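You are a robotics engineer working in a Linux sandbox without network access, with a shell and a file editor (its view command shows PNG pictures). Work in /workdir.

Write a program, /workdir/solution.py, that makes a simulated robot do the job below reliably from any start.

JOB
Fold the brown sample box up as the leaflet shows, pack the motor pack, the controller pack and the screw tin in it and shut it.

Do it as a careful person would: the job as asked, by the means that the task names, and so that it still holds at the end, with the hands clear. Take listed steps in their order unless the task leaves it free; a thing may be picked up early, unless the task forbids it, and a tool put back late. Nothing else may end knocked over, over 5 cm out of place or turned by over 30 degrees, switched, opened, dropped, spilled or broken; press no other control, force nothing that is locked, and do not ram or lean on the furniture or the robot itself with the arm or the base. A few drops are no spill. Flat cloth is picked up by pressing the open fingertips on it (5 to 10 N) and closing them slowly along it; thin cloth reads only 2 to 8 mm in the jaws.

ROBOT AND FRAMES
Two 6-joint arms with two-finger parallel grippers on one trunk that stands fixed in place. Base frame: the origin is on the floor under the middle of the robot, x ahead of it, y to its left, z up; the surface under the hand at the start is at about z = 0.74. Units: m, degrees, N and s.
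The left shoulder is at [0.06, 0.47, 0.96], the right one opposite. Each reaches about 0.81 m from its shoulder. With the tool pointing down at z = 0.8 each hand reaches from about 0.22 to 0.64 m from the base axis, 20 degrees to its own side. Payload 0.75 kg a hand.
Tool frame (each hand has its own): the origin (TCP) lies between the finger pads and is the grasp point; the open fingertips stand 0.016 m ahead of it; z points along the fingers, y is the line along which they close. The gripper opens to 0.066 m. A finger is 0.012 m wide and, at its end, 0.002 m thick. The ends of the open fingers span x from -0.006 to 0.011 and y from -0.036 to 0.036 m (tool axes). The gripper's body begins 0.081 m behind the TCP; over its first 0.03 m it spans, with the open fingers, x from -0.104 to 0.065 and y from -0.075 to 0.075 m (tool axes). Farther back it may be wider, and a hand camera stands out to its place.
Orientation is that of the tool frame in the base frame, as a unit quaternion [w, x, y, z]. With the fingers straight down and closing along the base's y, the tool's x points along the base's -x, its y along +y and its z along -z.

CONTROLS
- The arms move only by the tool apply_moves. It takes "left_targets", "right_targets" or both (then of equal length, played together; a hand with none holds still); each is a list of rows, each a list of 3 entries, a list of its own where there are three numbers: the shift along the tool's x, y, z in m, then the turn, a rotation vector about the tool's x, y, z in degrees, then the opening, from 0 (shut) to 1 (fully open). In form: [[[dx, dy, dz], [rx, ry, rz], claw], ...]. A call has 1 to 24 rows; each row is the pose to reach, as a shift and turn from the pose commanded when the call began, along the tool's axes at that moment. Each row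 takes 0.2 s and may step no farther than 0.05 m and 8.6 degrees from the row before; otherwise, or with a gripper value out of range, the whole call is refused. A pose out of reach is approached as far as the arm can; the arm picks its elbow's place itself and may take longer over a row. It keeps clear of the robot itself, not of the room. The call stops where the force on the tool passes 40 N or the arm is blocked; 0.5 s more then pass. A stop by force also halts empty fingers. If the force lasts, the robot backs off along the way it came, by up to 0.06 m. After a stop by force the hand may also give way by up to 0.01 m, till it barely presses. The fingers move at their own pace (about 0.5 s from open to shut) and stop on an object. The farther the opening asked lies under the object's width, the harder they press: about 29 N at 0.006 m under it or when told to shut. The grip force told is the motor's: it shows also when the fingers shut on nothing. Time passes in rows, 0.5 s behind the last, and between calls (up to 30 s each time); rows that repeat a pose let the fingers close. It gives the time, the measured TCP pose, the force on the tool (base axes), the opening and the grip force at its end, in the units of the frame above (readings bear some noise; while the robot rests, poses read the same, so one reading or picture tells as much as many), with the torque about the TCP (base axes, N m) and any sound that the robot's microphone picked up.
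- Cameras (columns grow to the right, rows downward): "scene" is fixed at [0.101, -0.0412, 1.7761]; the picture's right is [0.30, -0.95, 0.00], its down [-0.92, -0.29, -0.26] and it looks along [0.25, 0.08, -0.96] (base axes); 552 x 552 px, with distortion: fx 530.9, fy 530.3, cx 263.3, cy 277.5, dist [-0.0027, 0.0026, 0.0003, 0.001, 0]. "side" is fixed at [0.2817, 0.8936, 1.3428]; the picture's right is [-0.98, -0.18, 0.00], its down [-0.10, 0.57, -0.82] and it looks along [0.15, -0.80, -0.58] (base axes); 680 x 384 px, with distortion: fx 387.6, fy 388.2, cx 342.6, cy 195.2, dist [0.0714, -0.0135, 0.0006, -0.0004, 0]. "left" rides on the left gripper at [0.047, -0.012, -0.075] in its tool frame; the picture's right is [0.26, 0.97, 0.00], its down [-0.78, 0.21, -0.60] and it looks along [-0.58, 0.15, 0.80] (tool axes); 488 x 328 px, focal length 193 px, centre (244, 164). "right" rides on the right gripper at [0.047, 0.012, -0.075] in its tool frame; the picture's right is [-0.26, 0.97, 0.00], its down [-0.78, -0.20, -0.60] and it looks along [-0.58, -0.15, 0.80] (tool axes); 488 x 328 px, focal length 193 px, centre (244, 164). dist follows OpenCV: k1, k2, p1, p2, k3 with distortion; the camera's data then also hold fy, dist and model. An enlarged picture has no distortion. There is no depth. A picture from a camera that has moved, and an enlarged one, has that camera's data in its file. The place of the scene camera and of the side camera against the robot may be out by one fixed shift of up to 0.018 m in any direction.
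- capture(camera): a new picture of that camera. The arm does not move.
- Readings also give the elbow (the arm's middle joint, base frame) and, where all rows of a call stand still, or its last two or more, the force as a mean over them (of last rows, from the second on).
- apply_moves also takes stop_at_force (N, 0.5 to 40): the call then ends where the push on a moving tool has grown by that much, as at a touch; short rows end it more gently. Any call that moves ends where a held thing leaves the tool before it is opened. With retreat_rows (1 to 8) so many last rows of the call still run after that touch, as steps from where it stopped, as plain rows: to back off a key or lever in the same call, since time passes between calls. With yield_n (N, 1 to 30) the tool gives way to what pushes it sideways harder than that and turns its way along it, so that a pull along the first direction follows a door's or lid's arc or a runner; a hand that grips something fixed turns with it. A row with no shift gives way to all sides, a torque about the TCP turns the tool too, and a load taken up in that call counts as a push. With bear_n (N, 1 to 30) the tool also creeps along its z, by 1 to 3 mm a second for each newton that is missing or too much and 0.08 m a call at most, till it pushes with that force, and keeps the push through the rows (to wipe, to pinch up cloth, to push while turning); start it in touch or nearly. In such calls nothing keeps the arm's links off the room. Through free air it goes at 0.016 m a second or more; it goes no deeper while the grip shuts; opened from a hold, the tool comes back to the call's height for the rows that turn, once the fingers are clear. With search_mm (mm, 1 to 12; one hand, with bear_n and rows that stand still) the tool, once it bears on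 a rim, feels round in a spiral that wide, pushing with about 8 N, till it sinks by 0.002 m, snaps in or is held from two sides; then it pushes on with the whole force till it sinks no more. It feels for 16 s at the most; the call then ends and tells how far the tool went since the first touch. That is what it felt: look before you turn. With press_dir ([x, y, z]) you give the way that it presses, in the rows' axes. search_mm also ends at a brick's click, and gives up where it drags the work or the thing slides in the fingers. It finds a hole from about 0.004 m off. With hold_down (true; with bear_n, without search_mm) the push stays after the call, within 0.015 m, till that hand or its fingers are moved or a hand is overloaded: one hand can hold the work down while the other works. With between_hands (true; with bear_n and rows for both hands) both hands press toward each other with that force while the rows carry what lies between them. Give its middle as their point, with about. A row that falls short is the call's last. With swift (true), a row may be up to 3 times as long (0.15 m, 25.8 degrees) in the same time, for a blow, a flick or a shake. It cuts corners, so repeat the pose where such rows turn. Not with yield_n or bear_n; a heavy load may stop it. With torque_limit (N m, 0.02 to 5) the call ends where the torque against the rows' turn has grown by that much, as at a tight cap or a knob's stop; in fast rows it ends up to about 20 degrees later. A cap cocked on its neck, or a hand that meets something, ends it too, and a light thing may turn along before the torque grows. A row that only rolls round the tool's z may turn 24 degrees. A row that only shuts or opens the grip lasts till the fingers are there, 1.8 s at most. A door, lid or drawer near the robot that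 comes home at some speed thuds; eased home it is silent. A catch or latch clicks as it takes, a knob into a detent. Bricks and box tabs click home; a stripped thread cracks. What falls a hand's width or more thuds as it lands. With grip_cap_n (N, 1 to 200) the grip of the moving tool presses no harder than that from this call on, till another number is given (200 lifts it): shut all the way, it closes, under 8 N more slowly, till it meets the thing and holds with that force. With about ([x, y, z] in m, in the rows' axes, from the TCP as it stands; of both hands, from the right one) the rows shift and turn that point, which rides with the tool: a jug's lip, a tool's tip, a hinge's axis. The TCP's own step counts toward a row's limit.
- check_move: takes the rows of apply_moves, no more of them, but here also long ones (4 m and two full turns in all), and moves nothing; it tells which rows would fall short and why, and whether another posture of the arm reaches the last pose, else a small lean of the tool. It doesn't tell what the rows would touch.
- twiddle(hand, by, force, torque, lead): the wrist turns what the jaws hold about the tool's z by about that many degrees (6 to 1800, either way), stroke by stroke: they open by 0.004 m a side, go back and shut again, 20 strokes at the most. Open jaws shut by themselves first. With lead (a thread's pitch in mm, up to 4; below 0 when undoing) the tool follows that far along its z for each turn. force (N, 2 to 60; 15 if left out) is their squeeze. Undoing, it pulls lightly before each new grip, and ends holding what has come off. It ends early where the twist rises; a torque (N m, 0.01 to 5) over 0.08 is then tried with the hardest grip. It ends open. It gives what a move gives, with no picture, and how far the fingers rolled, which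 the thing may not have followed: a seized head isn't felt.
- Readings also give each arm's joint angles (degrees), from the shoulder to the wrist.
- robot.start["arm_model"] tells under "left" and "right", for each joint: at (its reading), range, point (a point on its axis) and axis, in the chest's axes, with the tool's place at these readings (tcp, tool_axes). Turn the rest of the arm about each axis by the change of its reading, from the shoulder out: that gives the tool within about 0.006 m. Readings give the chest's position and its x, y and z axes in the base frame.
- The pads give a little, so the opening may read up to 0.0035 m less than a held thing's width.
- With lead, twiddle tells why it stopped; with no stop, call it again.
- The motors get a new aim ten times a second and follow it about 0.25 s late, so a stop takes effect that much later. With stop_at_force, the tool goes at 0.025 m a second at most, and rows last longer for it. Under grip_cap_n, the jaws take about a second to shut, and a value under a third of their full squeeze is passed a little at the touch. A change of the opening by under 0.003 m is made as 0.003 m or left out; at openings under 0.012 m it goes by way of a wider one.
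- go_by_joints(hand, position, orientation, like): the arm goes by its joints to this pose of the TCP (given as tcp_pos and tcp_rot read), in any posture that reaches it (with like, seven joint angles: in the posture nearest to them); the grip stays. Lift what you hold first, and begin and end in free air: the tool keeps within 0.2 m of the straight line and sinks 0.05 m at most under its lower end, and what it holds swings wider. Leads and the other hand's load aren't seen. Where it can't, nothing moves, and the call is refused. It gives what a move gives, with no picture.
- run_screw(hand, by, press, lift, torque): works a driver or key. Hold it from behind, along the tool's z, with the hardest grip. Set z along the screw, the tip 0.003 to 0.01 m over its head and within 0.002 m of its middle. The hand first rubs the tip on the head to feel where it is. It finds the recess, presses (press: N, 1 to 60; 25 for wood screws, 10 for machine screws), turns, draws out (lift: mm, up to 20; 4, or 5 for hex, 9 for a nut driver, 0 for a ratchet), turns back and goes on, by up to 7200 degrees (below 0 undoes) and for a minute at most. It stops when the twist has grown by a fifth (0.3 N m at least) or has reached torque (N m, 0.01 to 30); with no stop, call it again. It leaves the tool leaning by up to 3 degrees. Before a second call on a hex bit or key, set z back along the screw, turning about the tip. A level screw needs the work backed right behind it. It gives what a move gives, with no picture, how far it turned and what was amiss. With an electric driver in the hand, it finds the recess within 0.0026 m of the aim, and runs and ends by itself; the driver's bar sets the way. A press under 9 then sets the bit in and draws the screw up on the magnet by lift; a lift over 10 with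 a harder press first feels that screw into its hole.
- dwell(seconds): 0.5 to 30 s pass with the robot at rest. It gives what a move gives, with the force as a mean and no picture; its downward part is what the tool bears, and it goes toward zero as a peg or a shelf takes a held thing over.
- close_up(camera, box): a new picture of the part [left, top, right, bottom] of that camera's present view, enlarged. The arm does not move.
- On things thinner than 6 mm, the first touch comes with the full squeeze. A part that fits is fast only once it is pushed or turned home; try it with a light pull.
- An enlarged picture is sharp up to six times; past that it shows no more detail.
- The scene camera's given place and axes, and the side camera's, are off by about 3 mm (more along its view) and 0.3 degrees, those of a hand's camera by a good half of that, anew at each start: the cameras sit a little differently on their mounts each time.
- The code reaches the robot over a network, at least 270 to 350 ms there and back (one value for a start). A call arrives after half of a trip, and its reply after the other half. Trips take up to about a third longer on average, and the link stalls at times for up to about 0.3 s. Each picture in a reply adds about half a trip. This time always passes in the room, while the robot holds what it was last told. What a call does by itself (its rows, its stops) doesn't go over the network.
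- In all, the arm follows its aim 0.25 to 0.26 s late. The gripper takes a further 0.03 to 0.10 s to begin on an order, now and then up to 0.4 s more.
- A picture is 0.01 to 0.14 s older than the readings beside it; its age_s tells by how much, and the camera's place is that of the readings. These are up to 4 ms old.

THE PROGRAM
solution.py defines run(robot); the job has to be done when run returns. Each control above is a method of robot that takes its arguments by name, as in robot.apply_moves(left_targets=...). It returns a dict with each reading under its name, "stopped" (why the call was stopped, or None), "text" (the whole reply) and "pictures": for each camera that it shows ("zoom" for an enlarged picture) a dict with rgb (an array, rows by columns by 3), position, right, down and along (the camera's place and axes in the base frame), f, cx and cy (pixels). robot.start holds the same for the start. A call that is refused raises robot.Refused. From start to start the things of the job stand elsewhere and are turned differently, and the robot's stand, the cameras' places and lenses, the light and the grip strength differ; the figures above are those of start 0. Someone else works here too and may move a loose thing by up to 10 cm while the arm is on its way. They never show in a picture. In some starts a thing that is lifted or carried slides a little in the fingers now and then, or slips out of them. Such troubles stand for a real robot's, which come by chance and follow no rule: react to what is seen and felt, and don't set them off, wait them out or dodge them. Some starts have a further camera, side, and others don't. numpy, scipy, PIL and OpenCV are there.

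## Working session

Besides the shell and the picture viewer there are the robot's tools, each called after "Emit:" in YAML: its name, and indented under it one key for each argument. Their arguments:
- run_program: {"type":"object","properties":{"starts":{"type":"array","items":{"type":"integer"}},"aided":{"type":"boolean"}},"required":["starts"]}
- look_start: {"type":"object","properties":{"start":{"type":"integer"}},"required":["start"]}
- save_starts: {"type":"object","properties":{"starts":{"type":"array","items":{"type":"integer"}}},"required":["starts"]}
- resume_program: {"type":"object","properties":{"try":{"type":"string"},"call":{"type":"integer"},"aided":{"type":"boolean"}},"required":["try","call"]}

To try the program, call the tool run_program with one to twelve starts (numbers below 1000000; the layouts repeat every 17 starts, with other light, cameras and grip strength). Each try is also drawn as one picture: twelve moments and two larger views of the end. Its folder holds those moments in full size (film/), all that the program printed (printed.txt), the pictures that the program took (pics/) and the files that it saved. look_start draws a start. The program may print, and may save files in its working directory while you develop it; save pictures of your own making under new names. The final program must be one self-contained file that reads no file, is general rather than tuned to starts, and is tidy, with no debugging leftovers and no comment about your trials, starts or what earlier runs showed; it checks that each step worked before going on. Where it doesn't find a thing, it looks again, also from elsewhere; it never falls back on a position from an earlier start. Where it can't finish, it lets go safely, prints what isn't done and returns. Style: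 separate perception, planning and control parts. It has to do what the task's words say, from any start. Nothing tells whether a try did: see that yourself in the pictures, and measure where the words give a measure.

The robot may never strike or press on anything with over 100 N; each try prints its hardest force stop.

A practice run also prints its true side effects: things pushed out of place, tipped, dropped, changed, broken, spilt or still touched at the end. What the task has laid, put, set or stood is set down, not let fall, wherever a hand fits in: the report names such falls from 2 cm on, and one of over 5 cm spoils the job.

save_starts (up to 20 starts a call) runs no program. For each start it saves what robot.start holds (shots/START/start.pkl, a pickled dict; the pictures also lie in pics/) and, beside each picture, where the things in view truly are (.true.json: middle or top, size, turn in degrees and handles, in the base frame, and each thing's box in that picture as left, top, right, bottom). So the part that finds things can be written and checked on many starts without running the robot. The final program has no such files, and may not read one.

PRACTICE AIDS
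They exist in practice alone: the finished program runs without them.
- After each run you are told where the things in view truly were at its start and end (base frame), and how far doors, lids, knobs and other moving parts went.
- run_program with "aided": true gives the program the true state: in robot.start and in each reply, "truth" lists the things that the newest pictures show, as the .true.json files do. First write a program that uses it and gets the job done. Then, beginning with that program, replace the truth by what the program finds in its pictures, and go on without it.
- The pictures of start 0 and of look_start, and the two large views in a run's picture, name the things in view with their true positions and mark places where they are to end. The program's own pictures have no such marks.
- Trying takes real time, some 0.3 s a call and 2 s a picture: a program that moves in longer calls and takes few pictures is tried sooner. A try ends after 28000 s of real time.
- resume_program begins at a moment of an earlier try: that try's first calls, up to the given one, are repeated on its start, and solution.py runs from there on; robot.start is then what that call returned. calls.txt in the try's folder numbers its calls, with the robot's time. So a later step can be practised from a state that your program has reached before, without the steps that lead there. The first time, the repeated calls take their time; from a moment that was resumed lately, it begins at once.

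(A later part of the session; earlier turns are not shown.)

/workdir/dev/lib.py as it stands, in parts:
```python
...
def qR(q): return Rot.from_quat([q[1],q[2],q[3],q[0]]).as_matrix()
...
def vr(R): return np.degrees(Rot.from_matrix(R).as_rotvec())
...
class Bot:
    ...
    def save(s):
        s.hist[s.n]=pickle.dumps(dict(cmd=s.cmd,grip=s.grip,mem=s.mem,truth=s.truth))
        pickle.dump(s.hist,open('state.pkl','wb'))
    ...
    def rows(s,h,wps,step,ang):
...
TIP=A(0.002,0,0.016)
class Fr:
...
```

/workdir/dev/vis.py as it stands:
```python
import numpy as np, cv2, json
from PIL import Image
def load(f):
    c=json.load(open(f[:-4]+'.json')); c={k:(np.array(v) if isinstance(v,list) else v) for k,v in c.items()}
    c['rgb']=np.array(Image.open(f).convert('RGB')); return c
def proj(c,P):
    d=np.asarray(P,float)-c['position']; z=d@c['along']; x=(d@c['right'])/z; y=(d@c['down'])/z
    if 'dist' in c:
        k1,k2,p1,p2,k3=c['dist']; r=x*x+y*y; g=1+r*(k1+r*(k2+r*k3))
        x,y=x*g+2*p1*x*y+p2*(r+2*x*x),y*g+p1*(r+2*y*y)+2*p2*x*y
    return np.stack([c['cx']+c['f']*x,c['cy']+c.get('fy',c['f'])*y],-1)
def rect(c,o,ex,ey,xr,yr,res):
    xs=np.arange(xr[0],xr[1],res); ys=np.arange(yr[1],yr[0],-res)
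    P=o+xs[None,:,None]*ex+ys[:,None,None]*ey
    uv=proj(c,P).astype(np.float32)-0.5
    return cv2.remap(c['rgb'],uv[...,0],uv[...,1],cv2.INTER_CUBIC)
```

Emit:
run_program:
  starts: [9,7]
  aided: true

```text
start 9: the program ran to its end; ended at 152 s after 92 calls; force stops 1, the hardest at 64 N; side effects: none; picture: runs/005_start9/film.png
truly, at the start (base frame, m): brown sample box middle [0.343, 0.16, 0.741], turned 4.0 degrees; motor pack middle [0.355, -0.247, 0.751], turned -122.0 degrees; brown sample box inside top [0.343, 0.162, 0.743], turned 4.0 degrees; controller pack middle [0.528, -0.241, 0.75], turned -77.0 degrees; screw tin middle [0.385, -0.089, 0.75], turned -9.0 degrees; brown sample box left front ear middle [0.235, 0.049, 0.741], turned to -0.0 degrees (shut 90.0, open 0.0); brown sample box left side middle [0.227, 0.151, 0.741], turned to 0.0 degrees (shut 90.0, open 0.0); brown sample box front wall middle [0.35, 0.059, 0.741], turned to -0.0 degrees (shut 90.0, open 0.0); brown sample box wall top middle [0.352, 0.031, 0.741], turned to -0.0 degrees (shut 90.0, open 0.0); brown sample box inner wall middle [0.354, 0.004, 0.741], turned to -0.0 degrees (shut 90.0, open 0.0); brown sample box left back ear middle [0.22, 0.252, 0.741], turned to 0.0 degrees (shut 90.0, open 0.0); brown sample box back wall middle [0.335, 0.261, 0.741], turned to -0.0 degrees (shut 90.0, open 0.0); brown sample box right front ear middle [0.466, 0.066, 0.741], turned to -0.0 degrees (shut 90.0, open 0.0); brown sample box right side middle [0.459, 0.168, 0.741], turned to 0.0 degrees (shut 90.0, open 0.0); brown sample box right back ear middle [0.451, 0.269, 0.741], turned to 0.0 degrees (shut 90.0, open 0.0); brown sample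 box left lid wing middle [0.222, 0.352, 0.741], turned to 0.0 degrees (shut 90.0, open 0.0)
truly, at the end (base frame, m): brown sample box middle [0.332, 0.161, 0.742], turned 4.0 degrees; motor pack middle [0.355, -0.247, 0.751], turned -122.0 degrees; brown sample box inside top [0.332, 0.162, 0.743], turned 4.0 degrees; controller pack middle [0.528, -0.241, 0.75], turned -77.0 degrees; screw tin middle [0.385, -0.089, 0.75], turned -9.0 degrees; brown sample box lid middle [0.319, 0.357, 0.741], turned to 0.0 degrees (shut 90.0, open 0.0); brown sample box lid flap middle [0.313, 0.449, 0.742], turned to 0.1 degrees (shut 90.0, open 0.0); brown sample box right lid wing middle [0.424, 0.368, 0.742], turned to 0.2 degrees (shut 90.0, open 0.0); brown sample box left lid wing middle [0.213, 0.353, 0.742], turned to 0.1 degrees (shut 90.0, open 0.0); brown sample box back wall middle [0.325, 0.262, 0.742], turned to -0.0 degrees (shut 90.0, open 0.0); brown sample box right back ear middle [0.441, 0.269, 0.742], turned to 0.0 degrees (shut 90.0, open 0.0); brown sample box left back ear middle [0.21, 0.253, 0.742], turned to 0.0 degrees (shut 90.0, open 0.0); brown sample box right side middle [0.448, 0.168, 0.742], turned to 0.0 degrees (shut 90.0, open 0.0); brown sample box left side middle [0.216, 0.153, 0.742], turned to 0.0 degrees (shut 90.0, open 0.0); brown sample box front wall middle [0.339, 0.06, 0.742], turned to -0.0 degrees (shut 90.0, open 0.0); brown sample box right front ear middle [0.455, 0.066, 0.742], turned to -0.0 degrees (shut 90.0, open 0.0)
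truly, parts that move: brown sample box left front ear turns from 90 (shut) to 0 (open) degrees: -0 at the start, -0 to -0 on the way, 0 at the end; brown sample box left side turns from 90 (shut) to 0 (open) degrees: 0 at the start, 0 to 0 on the way, 0 at the end; brown sample box front wall turns from 90 (shut) to 0 (open) degrees: -0 at the start, -0 to 0.1 on the way, -0 at the end; brown sample box wall top turns from 90 (shut) to 0 (open) degrees: -0 at the start, -0 to -0 on the way, 0 at the end; brown sample box inner wall turns from 90 (shut) to 0 (open) degrees: -0 at the start, -0 to -0 on the way, 0 at the end; brown sample box left back ear turns from 90 (shut) to 0 (open) degrees: 0 at the start, 0 to 0 on the way, 0 at the end; brown sample box back wall turns from 90 (shut) to 0 (open) degrees: -0 at the start, -0 to -0 on the way, -0 at the end; brown sample box right front ear turns from 90 (shut) to 0 (open) degrees: -0 at the start, -0 to -0 on the way, -0 at the end
STOP 33 stopped in row 5 (left hand): the force on the tool passed its limit at 64 N (the readings are from after the stop); the commanded pose is now the measured one

start 7: the program ran to its end; ended at 144 s after 92 calls; force stops 2, the hardest at 48 N; side effects: none; picture: runs/005_start7/film.png
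truly, at the start (base frame, m): brown sample box middle [0.392, 0.152, 0.741], turned -21.0 degrees; motor pack middle [0.365, -0.085, 0.751], turned -7.0 degrees; brown sample box inside top [0.393, 0.153, 0.743], turned -21.0 degrees; controller pack middle [0.314, -0.202, 0.75], turned -84.0 degrees; screw tin middle [0.468, -0.184, 0.75], turned 43.0 degrees; brown sample box left side middle [0.284, 0.193, 0.741], turned to 0.0 degrees (shut 90.0, open 0.0); brown sample box left front ear middle [0.247, 0.098, 0.741], turned to -0.0 degrees (shut 90.0, open 0.0); brown sample box front wall middle [0.356, 0.057, 0.741], turned to -0.0 degrees (shut 90.0, open 0.0); brown sample box wall top middle [0.346, 0.031, 0.741], turned to -0.0 degrees (shut 90.0, open 0.0); brown sample box inner wall middle [0.336, 0.006, 0.741], turned to -0.0 degrees (shut 90.0, open 0.0); brown sample box left back ear middle [0.32, 0.287, 0.741], turned to 0.0 degrees (shut 90.0, open 0.0); brown sample box back wall middle [0.428, 0.246, 0.741], turned to -0.0 degrees (shut 90.0, open 0.0); brown sample box right side middle [0.501, 0.11, 0.741], turned to 0.0 degrees (shut 90.0, open 0.0); brown sample box right front ear middle [0.464, 0.015, 0.741], turned to -0.0 degrees (shut 90.0, open 0.0); brown sample box right back ear middle [0.536, 0.205, 0.741], turned to 0.0 degrees (shut 90.0, open 0.0); brown sample box left lid wing middle [0.365, 0.377, 0.741], turned to 0.0 degrees (shut 90.0, open 0.0)
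truly, at the end (base frame, m): brown sample box middle [0.45, 0.227, 0.742], turned -24.0 degrees; motor pack middle [0.365, -0.085, 0.751], turned -7.0 degrees; brown sample box inside top [0.451, 0.229, 0.743], turned -24.0 degrees; controller pack middle [0.314, -0.202, 0.75], turned -84.0 degrees; screw tin middle [0.468, -0.184, 0.75], turned 43.0 degrees; brown sample box left back ear middle [0.386, 0.367, 0.742], turned to 0.0 degrees (shut 90.0, open 0.0); brown sample box left lid wing middle [0.436, 0.453, 0.742], turned to 0.2 degrees (shut 90.0, open 0.0); brown sample box left side middle [0.344, 0.275, 0.742], turned to 0.0 degrees (shut 90.0, open 0.0); brown sample box back wall middle [0.491, 0.32, 0.742], turned to 0.0 degrees (shut 90.0, open 0.0); brown sample box lid middle [0.531, 0.407, 0.741], turned to 0.0 degrees (shut 90.0, open 0.0); brown sample box lid flap middle [0.569, 0.491, 0.742], turned to 0.1 degrees (shut 90.0, open 0.0); brown sample box left front ear middle [0.302, 0.182, 0.742], turned to 0.0 degrees (shut 90.0, open 0.0); brown sample box right lid wing middle [0.629, 0.367, 0.742], turned to 0.2 degrees (shut 90.0, open 0.0); brown sample box front wall middle [0.408, 0.135, 0.742], turned to -0.0 degrees (shut 90.0, open 0.0); brown sample box right back ear middle [0.597, 0.272, 0.742], turned to 0.0 degrees (shut 90.0, open 0.0); brown sample box wall top middle [0.397, 0.11, 0.741], turned to 0.0 degrees (shut 90.0, open 0.0)
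truly, parts that move: brown sample box left side turns from 90 (shut) to 0 (open) degrees: 0 at the start, 0 to 0 on the way, 0 at the end; brown sample box left front ear turns from 90 (shut) to 0 (open) degrees: -0 at the start, -0 to -0 on the way, 0 at the end; brown sample box front wall turns from 90 (shut) to 0 (open) degrees: -0 at the start, -0 to -0 on the way, -0 at the end; brown sample box wall top turns from 90 (shut) to 0 (open) degrees: -0 at the start, -0 to -0 on the way, 0 at the end; brown sample box inner wall turns from 90 (shut) to 0 (open) degrees: -0 at the start, -0 to -0 on the way, 0 at the end; brown sample box left back ear turns from 90 (shut) to 0 (open) degrees: 0 at the start, 0 to 0 on the way, 0 at the end; brown sample box back wall turns from 90 (shut) to 0 (open) degrees: -0 at the start, -0 to -0 on the way, 0 at the end; brown sample box right side turns from 90 (shut) to 0 (open) degrees: 0 at the start, 0 to 0 on the way, 0 at the end
STOP 35 stopped in row 5 (left hand): the force on the tool passed its limit at 48 N (the readings are from after the stop); the commanded pose is now the measured one
STOP 41 stopped in row 5 (left hand): the force on the tool passed its limit at 43 N (the readings are from after the stop); the commanded pose is now the measured one
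```

```bash
cd /workdir; cat > dev/kin.py <<'E'
import numpy as np
from scipy.spatial.transform import Rotation as Rot
IDX=[0,1,3,4,5,6]
def rot(ax,a):
    K=np.array([[0,-ax[2],ax[1]],[ax[2],0,-ax[0]],[-ax[1],ax[0],0]]); return np.eye(3)+np.sin(a)*K+(1-np.cos(a))*K@K
class Kin:
    def __init__(s,m,chest=(0,0,.96)):
        s.q0=np.radians(np.array(m['at'])[IDX]); s.pt=np.array(m['point'])[IDX]+chest; s.ax=np.array(m['axis'])[IDX]; s.ax/=np.linalg.norm(s.ax,axis=1)[:,None]
        s.lim=np.radians(np.array(m['range'])[IDX]); s.p0=np.array(m['tcp'])+chest
        s.R0=Rot.from_matrix(np.array(m['tool_axes']).T).as_matrix()
    def fk(s,q):
        R=np.eye(3); t=np.zeros(3); P=[];X=[]
        for i in range(6):
            P.append(R@s.pt[i]+t); X.append(R@s.ax[i])
            r=rot(s.ax[i],q[i]-s.q0[i]); t=t+R@(s.pt[i]-r@s.pt[i]); R=R@r
        return R@s.p0+t,R@s.R0,np.array(P),np.array(X)
    def jac(s,q):
        p,R,P,X=s.fk(q); return p,R,np.vstack([np.cross(X,p-P).T,X.T])
    def ik(s,p,R,q,it=20):
        q=q.copy()
        for _ in range(it):
            a,B,J=s.jac(q); e=np.r_[p-a,Rot.from_matrix(R@B.T).as_rotvec()*.2]; J[3:]*=.2
            if np.abs(e).max()<2e-5: break
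            q=np.clip(q+np.clip(np.linalg.solve(J.T@J+1e-5*np.eye(6),J.T@e),-.3,.3),s.lim[:,0],s.lim[:,1])
        return q,np.linalg.norm(e)
E
cat > /tmp/a.py <<'E'
import sys; sys.path.insert(0,'dev')
from lib import *; from kin import *
for r in('005_start9','005_start7'):
    t,sc,data,am,_=pickle.load(open(f'runs/{r}/cal.pkl','rb'))
    K={h:Kin(am[h]) for h in am}
    for i,(h,c,l,cmd) in enumerate(data):
        q=np.radians(np.array(l[h+'_joint angles'])[IDX]); p,R,P,X=K[h].fk(q)
        m=np.array(l[h+'_tcp_pos']); M=qR(l[h+'_tcp_rot'])
        if 12<i<20 or i%6==0: print(i,h[0],np.round(np.degrees(q)),np.round((p-m)*1e3,1),np.round(vr(R@M.T),1),'cmd',np.round((m-cmd[0])*1e3,1),np.round(vr(M@cmd[1].T),1), M.T@(c['position']-m))
    print(np.array([M.T@c[k] for k in('right','down','along')]))
p,R,P,X=K['left'].fk(np.zeros(6)); print(p,R,P,X,sep='\n')
p,R,P,X=K['right'].fk(np.zeros(6)); print(p,R,P,X,sep='\n')
E
python3 /tmp/a.py
```

```text
0 l [ 29.   2. 141. -25.  36.  69.] [ 0.1 -0.2 -0.1] [-0.1 -0.   0. ] cmd [-0.2 -3.3  3.1] [-1.1  0.2  0.3] [ 0.0477 -0.0123 -0.0745]
6 l [ 34.   5. 130.  13.  51.  45.] [-0.3  0.1 -0.1] [0.1 0.  0.1] cmd [ 2.3 -2.9 -0.1] [-0.9  0.4  0.5] [ 0.0479 -0.0119 -0.0754]
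12 l [ 25.   6. 131.   4.  45. 104.] [0.2 0.2 0.1] [-0.  -0.1  0. ] cmd [-4.7 -2.7 -4.6] [-0.4  1.  -0.1] [ 0.0469 -0.012  -0.0758]
13 l [ 34.   5. 132.   3.  39. 175.] [-0.1  0.  -0. ] [-0.1  0.1  0.1] cmd [25.7 89.4  3.5] [   3.8    2.8 -116.1] [ 0.047  -0.0121 -0.0755]
14 l [ 34.   5. 132.   3.  39. 175.] [-0.1  0.3 -0.2] [ 0.1 -0.  -0. ] cmd [  31.4 -118.5  -51.7] [ 21.1  28.2 111.3] [ 0.0467 -0.012  -0.0755]
15 l [ 16.  19. 133.  39.  26. 136.] [-0.   0.2 -0.2] [ 0. -0. -0.] cmd [  31.4 -118.5  -51.7] [0. 0. 0.] [ 0.0469 -0.0126 -0.0757]
16 l [40. 55. 46. 21. 85. 11.] [ 0.2 -0.2  0.2] [ 0.  -0.1 -0. ] cmd [  32.2 -112.8  -56.7] [0.8 0.6 1.1] [ 0.0467 -0.0126 -0.0751]
17 l [ 37.  22. 131.  78.  13. -28.] [ 0.3 -0.1  0.2] [ 0.  -0.1 -0. ] cmd [  42.4 -130.7  -36.7] [-1.9 -2.   0.1] [ 0.0474 -0.0124 -0.0757]
18 l [47. 36. 93. 42. 49. -3.] [0.5 0.1 0.1] [-0. -0. -0.] cmd [  31.8 -111.9  -57. ] [0.7 0.3 0.9] [ 0.0471 -0.0131 -0.0755]
19 l [ 19.  33. 102.  46.  59.  43.] [ 0.   0.1 -0.3] [-0.   0.1 -0.1] cmd [  30.1 -116.   -60.9] [0.4 0.9 0. ] [ 0.047  -0.0121 -0.0751]
24 r [ 67.  39.  67.  -2.  48. 138.] [-0.4  0.4  0.5] [0.  0.1 0.1] cmd [ 1.6 -2.2 -3.1] [-0.4 -0.3 -0. ] [ 0.0472  0.0131 -0.076 ]
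30 r [53. 40. 68. 29. 63. 44.] [-0.1 -0.   0.5] [ 0.  -0.1  0. ] cmd [-2.5 -1.5 -2. ] [-0.3  0.4 -0.6] [ 0.0471  0.0132 -0.0759]
36 r [58. 38. 82. 42. 40. 55.] [0.1 0.2 0.2] [ 0.   0.1 -0. ] cmd [-0.7 -2.8 -2.2] [-0.5 -0.3 -0.2] [ 0.0472  0.0137 -0.0762]
42 r [51. 44. 57. 19. 75. 76.] [ 0.2 -0.3  0.1] [-0.1  0.1  0.1] cmd [ 3.  -2.4 -1.8] [-0.4  0.2 -1.2] [ 0.0473  0.0126 -0.0759]
[[-0.2617  0.9652 -0.0023]
 [-0.7752 -0.2115 -0.5953]
 [-0.575  -0.154   0.8035]]
0 l [ 19.  19. 114. -17.  36.  26.] [-0.3  0.3  0. ] [ 0.1  0.  -0. ] cmd [-4.9  0.3  2.6] [-0.7  0.6  0.2] [ 0.046  -0.0125 -0.0742]
6 l [33. 29. 95. 54. 53. 22.] [-0.1 -0.3  0.5] [-0.  -0.1 -0.2] cmd [ 0.1 -1.7 -8.4] [ 0.4  1.  -0.1] [ 0.0465 -0.0131 -0.0755]
12 l [ 24.  24. 113.  42.  31.  52.] [-0.5  0.  -0.4] [ 0.   0.  -0.2] cmd [ 0.1 -1.8 -2.7] [-0.3  0.7 -0.3] [ 0.047  -0.0127 -0.0755]
13 l [ 20.  24. 102.   3.  57.  75.] [-0.2 -0.2 -0.3] [-0.1  0.   0.1] cmd [-3.4 -5.6  0.9] [-0.8  0.4 -0.2] [ 0.0466 -0.0128 -0.0757]
14 l [ 29.  19. 112.   4.  44. 175.] [-0.3  0.4 -0.5] [ 0.   0.1 -0. ] cmd [46.2 52.5 -0.1] [  3.2   1.  -85.7] [ 0.0474 -0.0123 -0.0755]
15 l [ 29.  19. 112.   4.  44. 175.] [0.1 0.3 0.1] [-0.  -0.  -0.1] cmd [ -36.3 -138.8  -55.3] [ 27.6  28.  140.3] [ 0.0476 -0.0126 -0.0753]
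16 l [ 15.  29. 114.  36.  30. 145.] [ 0.2 -0.2 -0.4] [-0.   0.1 -0. ] cmd [ -36.3 -138.8  -55.3] [0. 0. 0.] [ 0.0479 -0.0125 -0.0752]
17 l [ 21.  29. 112.  26.  30. 175.] [ 0.1 -0.3  0. ] [ 0.  -0.1 -0. ] cmd [ -16.   145.4 -130.9] [ -23.5  -37.4 -130.2] [ 0.0476 -0.0122 -0.0755]
18 l [ 21.  29. 111.  26.  31. 175.] [ 0.2 -0.3  0.1] [-0.  -0.1 -0.1] cmd [ 18.9 -50.4 -35.5] [   8.7  -60.6 -159.9] [ 0.0473 -0.0122 -0.0752]
19 l [  3.  33. 118. 113.  18.  44.] [ 0.  -0.5  0.2] [ 0.1 -0.  -0.1] cmd [ 18.9 -50.4 -35.5] [0. 0. 0.] [ 0.0478 -0.0125 -0.0754]
24 r [59. 32. 98. 50.  6. 70.] [-0.5 -0.2 -0.5] [-0.1  0.   0. ] cmd [ 16.5 -68.3 -40. ] [ 12.6 -16.9  34.4] [ 0.0473  0.0123 -0.0759]
30 r [48. 48. 70. 69. 35. 55.] [ 0.2 -0.5 -0.2] [ 0.   0.  -0.1] cmd [ -2.9 -21.8  11.4] [ 17.  -22.7  39.2] [ 0.0469  0.0125 -0.0755]
36 r [ 46.  43.  95.  88.  41. -25.] [ 0.3 -0.  -0.1] [ 0.  0. -0.] cmd [ 45.3 -75.6 -51.5] [ 16.7 -21.7  38.9] [ 0.0474  0.0129 -0.0761]
42 r [43. 41. 96. 88. 54. 25.] [ 0.1 -0.3 -0.3] [ 0.  0. -0.] cmd [ 39.3 -96.4 -46. ] [ 17.1 -23.6  39.1] [ 0.0477  0.0129 -0.0758]
[[-0.2488  0.9686 -0.0018]
 [-0.7731 -0.1998 -0.602 ]
 [-0.5834 -0.1484  0.7984]]
[0.1195 0.47   1.7598]
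[[ 1.      0.0007 -0.0007]
 [-0.0007  1.     -0.    ]
 [ 0.0007  0.      1.    ]]
[[0.06   0.47   0.912 ]
 [0.06   0.47   0.96  ]
 [0.1195 0.47   1.26  ]
 [0.1196 0.47   1.46  ]
 [0.1195 0.47   1.5601]
 [0.1196 0.47   1.6648]]
[[ 0.      0.     -1.    ]
 [-0.      1.      0.    ]
 [-0.      1.      0.    ]
 [-0.     -0.     -1.    ]
 [-0.      1.     -0.    ]
 [-0.0001  0.     -1.    ]]
[ 0.1196 -0.4701  1.7598]
[[ 1.     -0.0008 -0.0007]
 [ 0.0008  1.     -0.0001]
 [ 0.0007  0.0001  1.    ]]
[[ 0.06   -0.47    0.9119]
 [ 0.06   -0.47    0.96  ]
 [ 0.1196 -0.47    1.26  ]
 [ 0.1197 -0.47    1.46  ]
 [ 0.1196 -0.47    1.56  ]
 [ 0.1197 -0.47    1.6648]]
[[ 0.      0.      1.    ]
 [ 0.      1.      0.    ]
 [ 0.      1.     -0.    ]
 [ 0.     -0.      1.    ]
 [ 0.0001  1.      0.    ]
 [ 0.0001 -0.0001  1.    ]]
```

```bash
cd /workdir; cat > dev/outline.py <<'E'
import numpy as np, cv2
from scipy.spatial.transform import Rotation as Rot
from scipy.optimize import least_squares
from vis import proj
H=[(0,-.179),(.033,-.179),(.035,-.1823),(.066,-.1823),(.068,-.179),(.0863,-.179),(.089,-.1263),(.093,-.1263),(.0943,-.1263),(.0943,-.133),(.129,-.133),(.139,-.1132),(.139,-.0735),(.1408,-.0735),(.1408,.0735),(.139,.0735),(.139,.1095),(.129,.129),(.0945,.129),(.0945,.133),(.103,.139),(.111,.148),(.120,.161),(.128,.1765),(.128,.246),(.0875,.262),(.0875,.2684),(.082,.2684),(.071,.309),(0,.309)]
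OUT=np.array(H[1:-1]+[(-x,y) for x,y in H[-2:0:-1]])
def samples(poly,step=.004,minlen=.009):
    P=[];N=[]
    for a,b in zip(poly,np.roll(poly,-1,0)):
        L=np.linalg.norm(b-a)
        if L<minlen: continue
        n=max(1,int((L-.004)/step)); t=(b-a)/L
        for s in np.linspace(.003,L-.003,n): P.append(a+t*s); N.append((t[1],-t[0]))
    return np.array(P),np.array(N)
SP,SN=samples(OUT)
def card(rgb):
    f=cv2.GaussianBlur(rgb.astype(np.float32),(0,0),.7); s=f.sum(2)+20
    return (f[...,0]-f[...,2])/s, s/3
def moved(c,x):
    d=dict(c); R=Rot.from_rotvec(x[3:]).as_matrix()
    d['position']=c['position']+x[:3]
    for k in('right','down','along'): d[k]=R@c[k]
    return d
def samp(im,uv): 
    uv=(uv-.5).astype(np.float32); return cv2.remap(im,uv[...,0],uv[...,1],cv2.INTER_LINEAR,borderValue=0)
def edges(c,P,N,reach,K,V):
    ok=((P-c['position'])@c['along'])>.04
    uv=proj(c,P); T=np.cross(N,[0,0,1]); t=proj(c,P+T*.001)-uv; t/=np.linalg.norm(t,axis=1)[:,None]
    n=np.stack([-t[:,1],t[:,0]],1); n*=np.sign(((proj(c,P+N*.001)-uv)*n).sum(1))[:,None]
    h,w=K.shape; ok&=(uv[:,0]>4)&(uv[:,0]<w-4)&(uv[:,1]>4)&(uv[:,1]<h-4)
    s=np.arange(-reach-3,reach+3.01,.5); G=uv[:,None]+s[None,:,None]*n[:,None]
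    k=samp(K,G); v=samp(V,G)
    d=k[:,:-4]-k[:,4:]; d=d[:,4:-4]; s=s[6:-6]
    vv=np.minimum(v[:,:-12],v[:,12:]); d=np.where((vv>55)&(k[:,:-12]>.09)&(k[:,12:]<.09),d,0)
    i=np.clip(d.argmax(1),1,d.shape[1]-2); r=np.arange(len(i)); a,b,e=d[r,i-1],d[r,i],d[r,i+1]
    off=s[i]+.5*np.clip(.5*(a-e)/np.minimum(a-2*b+e,-1e-6),-1,1)
    ok&=b>.04
    return ok,uv+n*off[:,None],n
def fit_cam(c,o,Rb):
    K,V=card(c['rgb']); x=np.zeros(6)
    N=np.c_[SN,np.zeros(len(SN))]@Rb.T; P=o+np.c_[SP,np.zeros(len(SP))]@Rb.T
    P[:,2]=np.where(((c['position']-P)*N).sum(1)>0,.7405,.743)
    for reach in(22,14,8,4,3,2):
        ok,m,n=edges(moved(c,x),P,N,reach,K,V)
        if ok.sum()<12: return None
        f=lambda x:np.r_[((proj(moved(c,x),P[ok])-m[ok])*n[ok]).sum(1),x[:3]/.02*reach/4,x[3:]/.1*reach/4]
        r=least_squares(f,x,loss='cauchy',f_scale=reach/5,x_scale=[.01]*3+[.05]*3); x=r.x
    res=r.fun[:-6]; C=np.linalg.inv(r.jac.T@r.jac)*.3**2
    return x,C,ok.sum(),np.median(np.abs(res)),P,m[ok],(P[ok],m[ok],n[ok])
E
cat > /tmp/a.py <<'E'
import sys; sys.path.insert(0,'dev')
from lib import *; from kin import *; from outline import *
from PIL import Image
t,sc,data,am,t2=pickle.load(open(f'runs/005_start9/cal.pkl','rb'))
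ims=[];out=[]
for i,(h,c,l,cmd) in enumerate(data):
    tt=t if i<15 else t2
    F=Fr(tt['centre'],tt['yaw']); r=fit_cam(c,F.o,F.R)
    if r is None: print(i,'none'); continue
    x,C,n,e,P,m,obs=r
    tip=np.array(l[h+'_tcp_pos'])+qR(l[h+'_tcp_rot'])@TIP
    dt=x[:3]+np.cross(x[3:],tip-c['position'])
    print(i,h[0],np.round(np.array(l[h+'_joint angles'])[IDX]),n,round(e,2),'tip',np.round(dt*1e3,1),'rot',np.round(np.degrees(x[3:]),1),'sd',np.round(np.sqrt(np.diag(C))[:3].max()*1e3,1))
    out.append((i,h,c,l,cmd,obs,x,C))
    im=c['rgb'].copy()
    for u in proj(moved(c,x),P).astype(int): cv2.circle(im,tuple(map(int,u)),1,(255,0,0),-1)
    for u in m.astype(int): cv2.circle(im,tuple(map(int,u)),0,(0,255,0),-1)
    if i%7==0: ims.append(im)
Image.fromarray(np.vstack([np.hstack(ims[:3]),np.hstack(ims[3:6])])).save('v/m.png')
pickle.dump(out,open('/tmp/obs.pkl','wb'))
E
python3 /tmp/a.py
```

```text
0 l [ 29.   2. 141. -25.  36.  69.] 69 0.12 tip [5.5 6.4 0.7] rot [0.1 2.3 4.9] sd 1.8
1 l [ 49.  27.  88.   6.  69. -41.] 114 0.1 tip [1.6 7.2 2.2] rot [0.3 2.9 2.7] sd 1.0
2 l [50. 32. 77. 15. 89. 58.] 238 0.14 tip [0.6 6.7 5.3] rot [1.3 2.2 2.1] sd 0.3
3 l [49. 33. 80. 19. 77. 93.] 201 0.1 tip [0.8 6.4 5. ] rot [1.1 2.9 2. ] sd 0.3
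4 l [ -6.  16. 118.  38.  72.  35.] 142 0.1 tip [ 4.1 -1.9  5. ] rot [-1.8  2.9  1.6] sd 0.9
5 l [ 38.  15. 117.  69.  28.  28.] 140 0.11 tip [ 2.4 -1.9  4.1] rot [-2.3  3.8  1. ] sd 1.0
6 l [ 34.   5. 130.  13.  51.  45.] 131 0.13 tip [1.5 2.7 1.5] rot [0.2 2.9 2.9] sd 0.5
7 l [ 12.   6. 123.  41.  52.  55.] 166 0.1 tip [ 2.8 -2.1  3. ] rot [-1.7  3.5  1.7] sd 0.7
8 l [ 37.  25. 103.  36.  49.  26.] 84 0.08 tip [2.3 2.7 1.6] rot [-0.9  3.7  1.5] sd 2.2
9 l [  2.  -4. 138.  42.  48.   6.] 151 0.1 tip [ 4.3 -3.3  2. ] rot [-2.3  2.7  1.9] sd 0.7
10 l [ 19.  10. 111.   6.  64. -71.] 186 0.13 tip [1.2 1.  1.3] rot [-0.4  2.7  3. ] sd 0.5
11 l [ 34.  10. 137.  45.   8.  79.] 72 0.1 tip [ 1.8 -1.8 -1.6] rot [-2.2  3.2  2.2] sd 0.7
12 l [ 25.   6. 131.   4.  45. 104.] 98 0.16 tip [ 2.2  2.3 -0.8] rot [0.3 3.1 3.7] sd 0.7
13 l [ 34.   5. 132.   3.  39. 175.] 80 0.13 tip [2.4 2.7 0.1] rot [0.1 3.  3.3] sd 2.0
14 l [ 34.   5. 132.   3.  39. 175.] 82 0.1 tip [3.1 3.1 0.4] rot [-0.1  3.1  3.5] sd 1.9
15 l [ 16.  19. 133.  39.  26. 136.] 80 0.09 tip [-11.9  -3.3   2.1] rot [-1.4  2.6  2.3] sd 0.6
16 l [40. 55. 46. 21. 85. 11.] 73 0.09 tip [-15.3   8.2   3.8] rot [0.5 2.3 2. ] sd 2.1
17 l [ 37.  22. 131.  78.  13. -28.] 72 0.05 tip [ -0.4 -19.3   1.3] rot [-2.7  2.9  1.5] sd 3.9
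18 l [47. 36. 93. 42. 49. -3.] 78 0.13 tip [1.1 2.1 4.2] rot [-0.1  3.6  2.1] sd 1.1
19 l [ 19.  33. 102.  46.  59.  43.] 91 0.28 tip [-2.  -0.3  9.5] rot [-2.6  1.5  1.4] sd 0.6
20 l [ 39.  12. 129.   3.  41.  17.] 94 0.1 tip [-0.   3.6 -0.1] rot [0.3 2.3 3.7] sd 0.9
21 l [ 55.  44.  67.  11.  65. 157.] 164 0.18 tip [1.7 7.  1.8] rot [0.9 3.5 3. ] sd 0.5
22 r [61. 37. 78. 24. 36. 59.] 150 0.09 tip [-2.   8.   3.5] rot [ 1.6 -1.3 -0.2] sd 0.4
23 r [42. 40. 89. 78. 49. -2.] 170 0.09 tip [-0.9  3.6 -3.6] rot [-0.5 -1.6 -1. ] sd 0.4
24 r [ 67.  39.  67.  -2.  48. 138.] 128 0.1 tip [-6.6  8.6  3. ] rot [ 2.1 -1.4  0.7] sd 1.0
25 r [56. 28. 97. 41. 31. 30.] 153 0.1 tip [-0.6  6.   1.1] rot [ 1.1 -2.  -0.5] sd 0.4
26 r [35. 45. 69. 57. 77. 35.] 191 0.1 tip [-1.5  5.6 -4. ] rot [ 0.1 -1.7 -1. ] sd 0.3
27 r [61. 32. 94. 48. 20. 57.] 146 0.11 tip [-1.1  5.4  2. ] rot [ 1.  -1.9 -0.7] sd 0.6
28 r [ 60.  54.  46.  -5.  64. 120.] 80 0.11 tip [-4.   8.1  1.5] rot [ 1.8 -1.3  0.7] sd 1.0
29 r [ 59.  24. 110.  47.  17. 100.] 99 0.09 tip [-1.1  4.6  1.5] rot [ 1.  -1.9 -0.5] sd 0.4
30 r [53. 40. 68. 29. 63. 44.] 137 0.08 tip [-2.1  7.6 -0.1] rot [ 1.4 -1.7 -0.4] sd 0.5
31 r [58. 37. 79. 32. 46. 34.] 149 0.07 tip [-1.5  7.9  1.2] rot [ 1.5 -1.6 -0.4] sd 0.3
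32 r [ 48.  42.  72.  26.  57. 103.] 85 0.2 tip [-1.3  6.  -0.6] rot [ 1.4 -1.8 -0.2] sd 0.6
33 r [ 60.  43.  66.  28.  49. 109.] 126 0.11 tip [-2.7  6.8  1.7] rot [ 1.7 -1.4 -0.4] sd 1.0
34 r [ 54.  48.  66.  44.  56. 131.] 92 0.13 tip [-4.   5.7 -1.6] rot [ 1.1 -1.7 -0.5] sd 1.1
35 r [ 62.  25.  91.   5.  34. 108.] 127 0.11 tip [-2.8  8.3  4.4] rot [ 2.  -1.   0.4] sd 0.8
36 r [58. 38. 82. 42. 40. 55.] 152 0.09 tip [-1.1  6.6  0.8] rot [ 1.2 -1.6 -0.6] sd 0.5
37 r [60. 48. 65. 60. 29. 64.] 210 0.1 tip [-0.9  3.2  2. ] rot [ 0.8 -1.4 -1.1] sd 0.4
38 r [53. 42. 64. 30. 68.  7.] 194 0.13 tip [-3.   8.7  0.3] rot [ 1.4 -1.8 -0.5] sd 0.4
39 r [ 55.  49.  54.   8.  64. -36.] 179 0.09 tip [-4.   9.6  1.9] rot [ 1.8 -1.5  0.2] sd 0.4
40 r [ 60.  22. 108.  78.  19.  68.] 155 0.17 tip [-1.2  2.4 -0.6] rot [-0.2 -1.8 -0.8] sd 0.5
41 r [ 53.  21. 108.  62.   5.  74.] 92 0.1 tip [-1.4  2.   2.5] rot [-0.2 -2.3 -1. ] sd 1.8
42 r [51. 44. 57. 19. 75. 76.] 108 0.1 tip [-3.   7.8 -0.7] rot [ 1.5 -1.9 -0.2] sd 1.3
43 r [56. 37. 85. 60. 44. 91.] 124 0.18 tip [-3.1  4.5 -1.7] rot [ 0.7 -2.1 -0.8] sd 0.9
```

View /workdir/v/m.png

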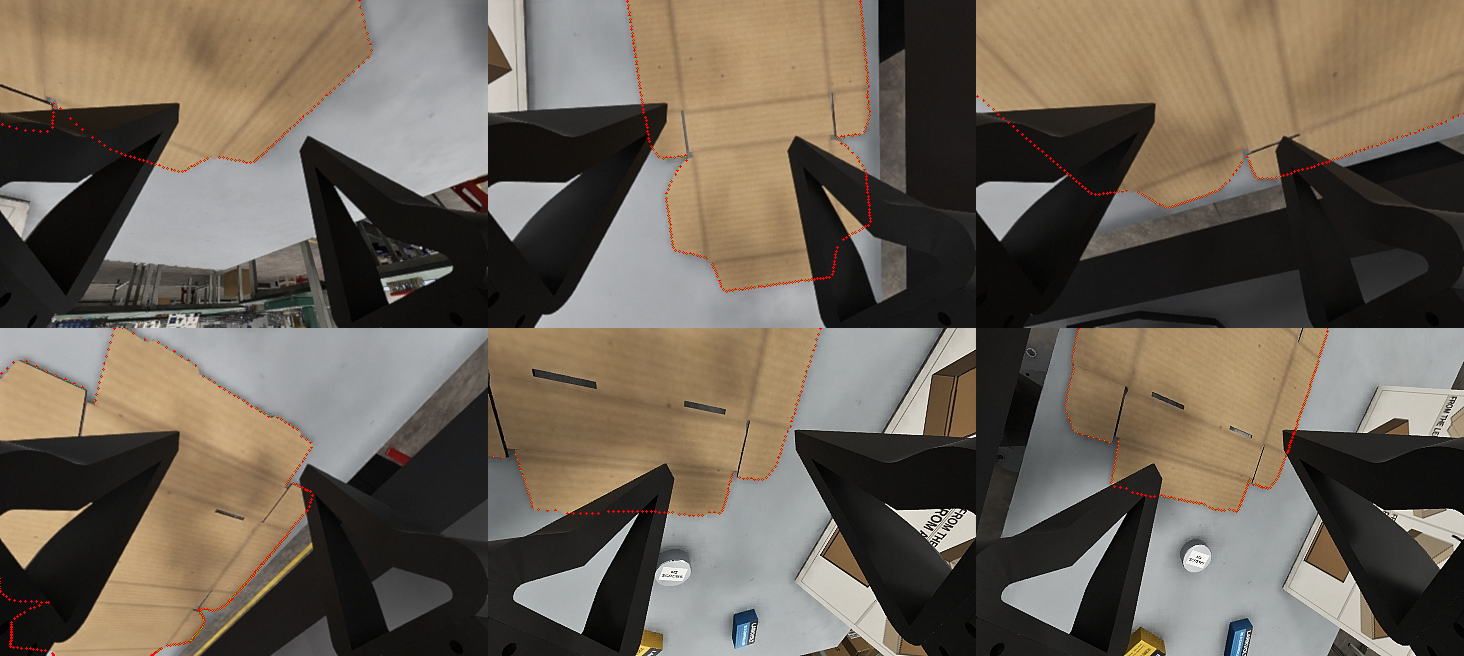

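```bash
cd /workdir; cat > /tmp/b.py <<'E'
import sys; sys.path.insert(0,'dev')
from lib import *; from kin import *; from outline import *
t,sc,data,am,t2=pickle.load(open(f'runs/005_start9/cal.pkl','rb'))
obs=pickle.load(open('/tmp/obs.pkl','rb'))
def grav(K,q):
    p,R,P,X=K.fk(q); ms=[(1.2,(P[1]+P[2])/2,1),(1.0,(P[2]+P[4])/2,2),(.4,P[4],3),(.9,p-.12*R[:,2],5)]
    return np.array([sum(np.cross(c-P[i],[0,0,-9.8*m])@X[i] for m,c,j in ms if j>=i) for i in range(6)])
for h in('left','right'):
  K=Kin(am[h]); O=[o for o in obs if o[1]==h and o[0] not in(15,16,17,18,19)]
  for mode in('off','off+g','off+g+sign','off+g+cam','off+g+dir','all'):
    Aa=[];y=[];rows=[]
    for i,_,c,l,cmd,ob,x,C in O:
        q=np.radians(np.array(l[h+'_joint angles'])[IDX]); p,R,P,X=K.fk(q)
        qp=np.radians(np.array(data[i-1][2][h+'_joint angles'])[IDX])
        J=np.vstack([np.cross(X,c['position']-P).T,X.T]); g=grav(K,q)
        cols=[J*np.radians(2)]
        if '+g' in mode or mode=='all': cols.append(J*g*np.array([0,.003,.003,.01,.01,0]))
        if 'sign' in mode or mode=='all': cols.append(J*np.tanh(g*10)*np.radians(.5))
        if 'dir' in mode or mode=='all': cols.append(J*np.sign(q-qp)*np.radians(.3))
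        if 'cam' in mode or mode=='all': cols.append(np.block([[R*.0015,np.zeros((3,3))],[np.zeros((3,3)),R*np.radians(.2)]]))
        B=np.zeros((6,3)); B[0,0]=B[1,1]=.0005; B[:3,2]=np.cross([0,0,1],c['position']-[.34,.16,0])*.006; B[5,2]=.006
        cols+= [B*(i<15),B*(i>=15)]
        M=np.hstack(cols); W=np.linalg.inv(np.linalg.cholesky(C+np.diag([.0004]*3+[.001]*3)**2))
        Aa.append(W@M); y.append(W@x); rows.append((M,x,p+R@TIP-c['position']))
    Aa=np.vstack(Aa); y=np.concatenate(y); n=Aa.shape[1]
    s=np.linalg.solve(Aa.T@Aa+np.eye(n),Aa.T@y)
    E=np.array([np.r_[((x-M@s)[:3]+np.cross((x-M@s)[3:],d))*1e3,np.degrees((x-M@s)[3:])] for M,x,d in rows])
    print(h,mode,'chi',round(np.mean((y-Aa@s)**2),2),'rms',np.round(E.std(0),2),'\n   ',np.round(s,1))
E
python3 /tmp/b.py
```

```text
left off chi 5.07 rms [1.19 1.13 1.19 0.22 0.32 0.25] 
    [-0.6  0.2 -0.3  0.8  1.2  1.2  2.6 -2.2 -3.3  2.3 -1.8 -1.8]
left off+g chi 3.7 rms [1.3  1.03 0.93 0.21 0.31 0.21] 
    [-0.6  0.6 -0.8  0.8  1.3  1.2  0.  -0.5  1.   1.3  0.1  0.   2.  -1.4 -3.2  1.5 -1.  -1.8]
left off+g+sign chi 3.59 rms [1.32 1.02 0.96 0.21 0.3  0.2 ] 
    [-0.6  0.6 -0.8  0.8  1.3  1.2  0.  -0.6  1.1  0.8 -1.2  0.   0.   0.2 -0.2  0.2  0.4  0.1  1.9 -1.3 -3.2  1.6 -1.1 -1.7]
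left off+g+cam chi 2.9 rms [1.18 0.88 0.9  0.22 0.28 0.2 ] 
    [-0.6  0.5 -0.8  0.8  1.3  1.1  0.  -0.5  1.2  1.   0.4  0.  -0.2  0.4  1.  -0.6 -0.1 -0.1  2.5 -1.8 -2.7  1.7 -1.7 -1.2]
left off+g+dir chi 3.61 rms [1.26 1.01 0.92 0.22 0.32 0.22] 
    [-0.6  0.6 -0.8  0.8  1.3  1.2  0.  -0.5  1.   1.3  0.2  0.  -0.  -0.1 -0.1 -0.  -0.1 -0.1  2.  -1.3 -3.   1.5 -1.1 -1.7]
left all chi 2.74 rms [1.16 0.85 0.91 0.22 0.29 0.2 ] 
    [-0.6  0.4 -0.8  0.8  1.4  1.1  0.  -0.5  1.3  0.7 -0.6  0.   0.   0.1 -0.2  0.2  0.3  0.   0.  -0.1 -0.   0.  -0.1 -0.2 -0.2  0.4  1.  -0.6  0.  -0.1  2.5 -1.7 -2.6  1.7 -1.8 -1.1]
right off chi 1.54 rms [0.91 0.65 0.47 0.11 0.18 0.08] 
    [ 0.4  0.2 -0.3 -0.1 -1.  -0.1  0.   0.   0.  -2.6 -5.4 -1.5]
right off+g chi 1.48 rms [0.84 0.68 0.45 0.1  0.19 0.08] 
    [ 0.4  0.2 -0.2 -0.1 -1.  -0.1  0.  -0.  -0.2 -0.1 -0.4  0.   0.   0.   0.  -2.6 -5.4 -1.5]
right off+g+sign chi 1.35 rms [0.83 0.66 0.44 0.1  0.18 0.08] 
    [ 0.4  0.2 -0.2 -0.1 -1.  -0.2  0.   0.  -0.2  0.7  0.3  0.   0.   0.  -0.  -0.5 -0.2 -0.1  0.   0.   0.  -2.5 -5.2 -1.6]
right off+g+cam chi 0.84 rms [0.54 0.42 0.35 0.11 0.18 0.08] 
    [ 0.4 -0.1 -0.  -0.  -1.  -0.1  0.   0.1 -0.3  0.4 -0.2  0.  -0.9 -0.1  1.2 -0.   0.1 -0.   0.   0.   0.  -2.4 -4.9 -1.6]
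right off+g+dir chi 1.41 rms [0.86 0.68 0.47 0.1  0.18 0.08] 
    [ 0.4  0.3 -0.2 -0.1 -1.  -0.1  0.  -0.1 -0.2  0.  -0.4  0.  -0.   0.1 -0.1  0.1 -0.  -0.1  0.   0.   0.  -2.5 -5.2 -1.5]
right all chi 0.73 rms [0.57 0.41 0.4  0.1  0.17 0.07] 
    [ 0.4  0.  -0.  -0.1 -1.  -0.1  0.  -0.  -0.2  0.9  0.1  0.   0.   0.  -0.  -0.3 -0.1 -0.1  0.   0.1 -0.1  0.  -0.  -0.1 -0.8 -0.1  1.1 -0.1  0.1 -0.   0.   0.   0.  -2.2 -4.6 -1.6]
```

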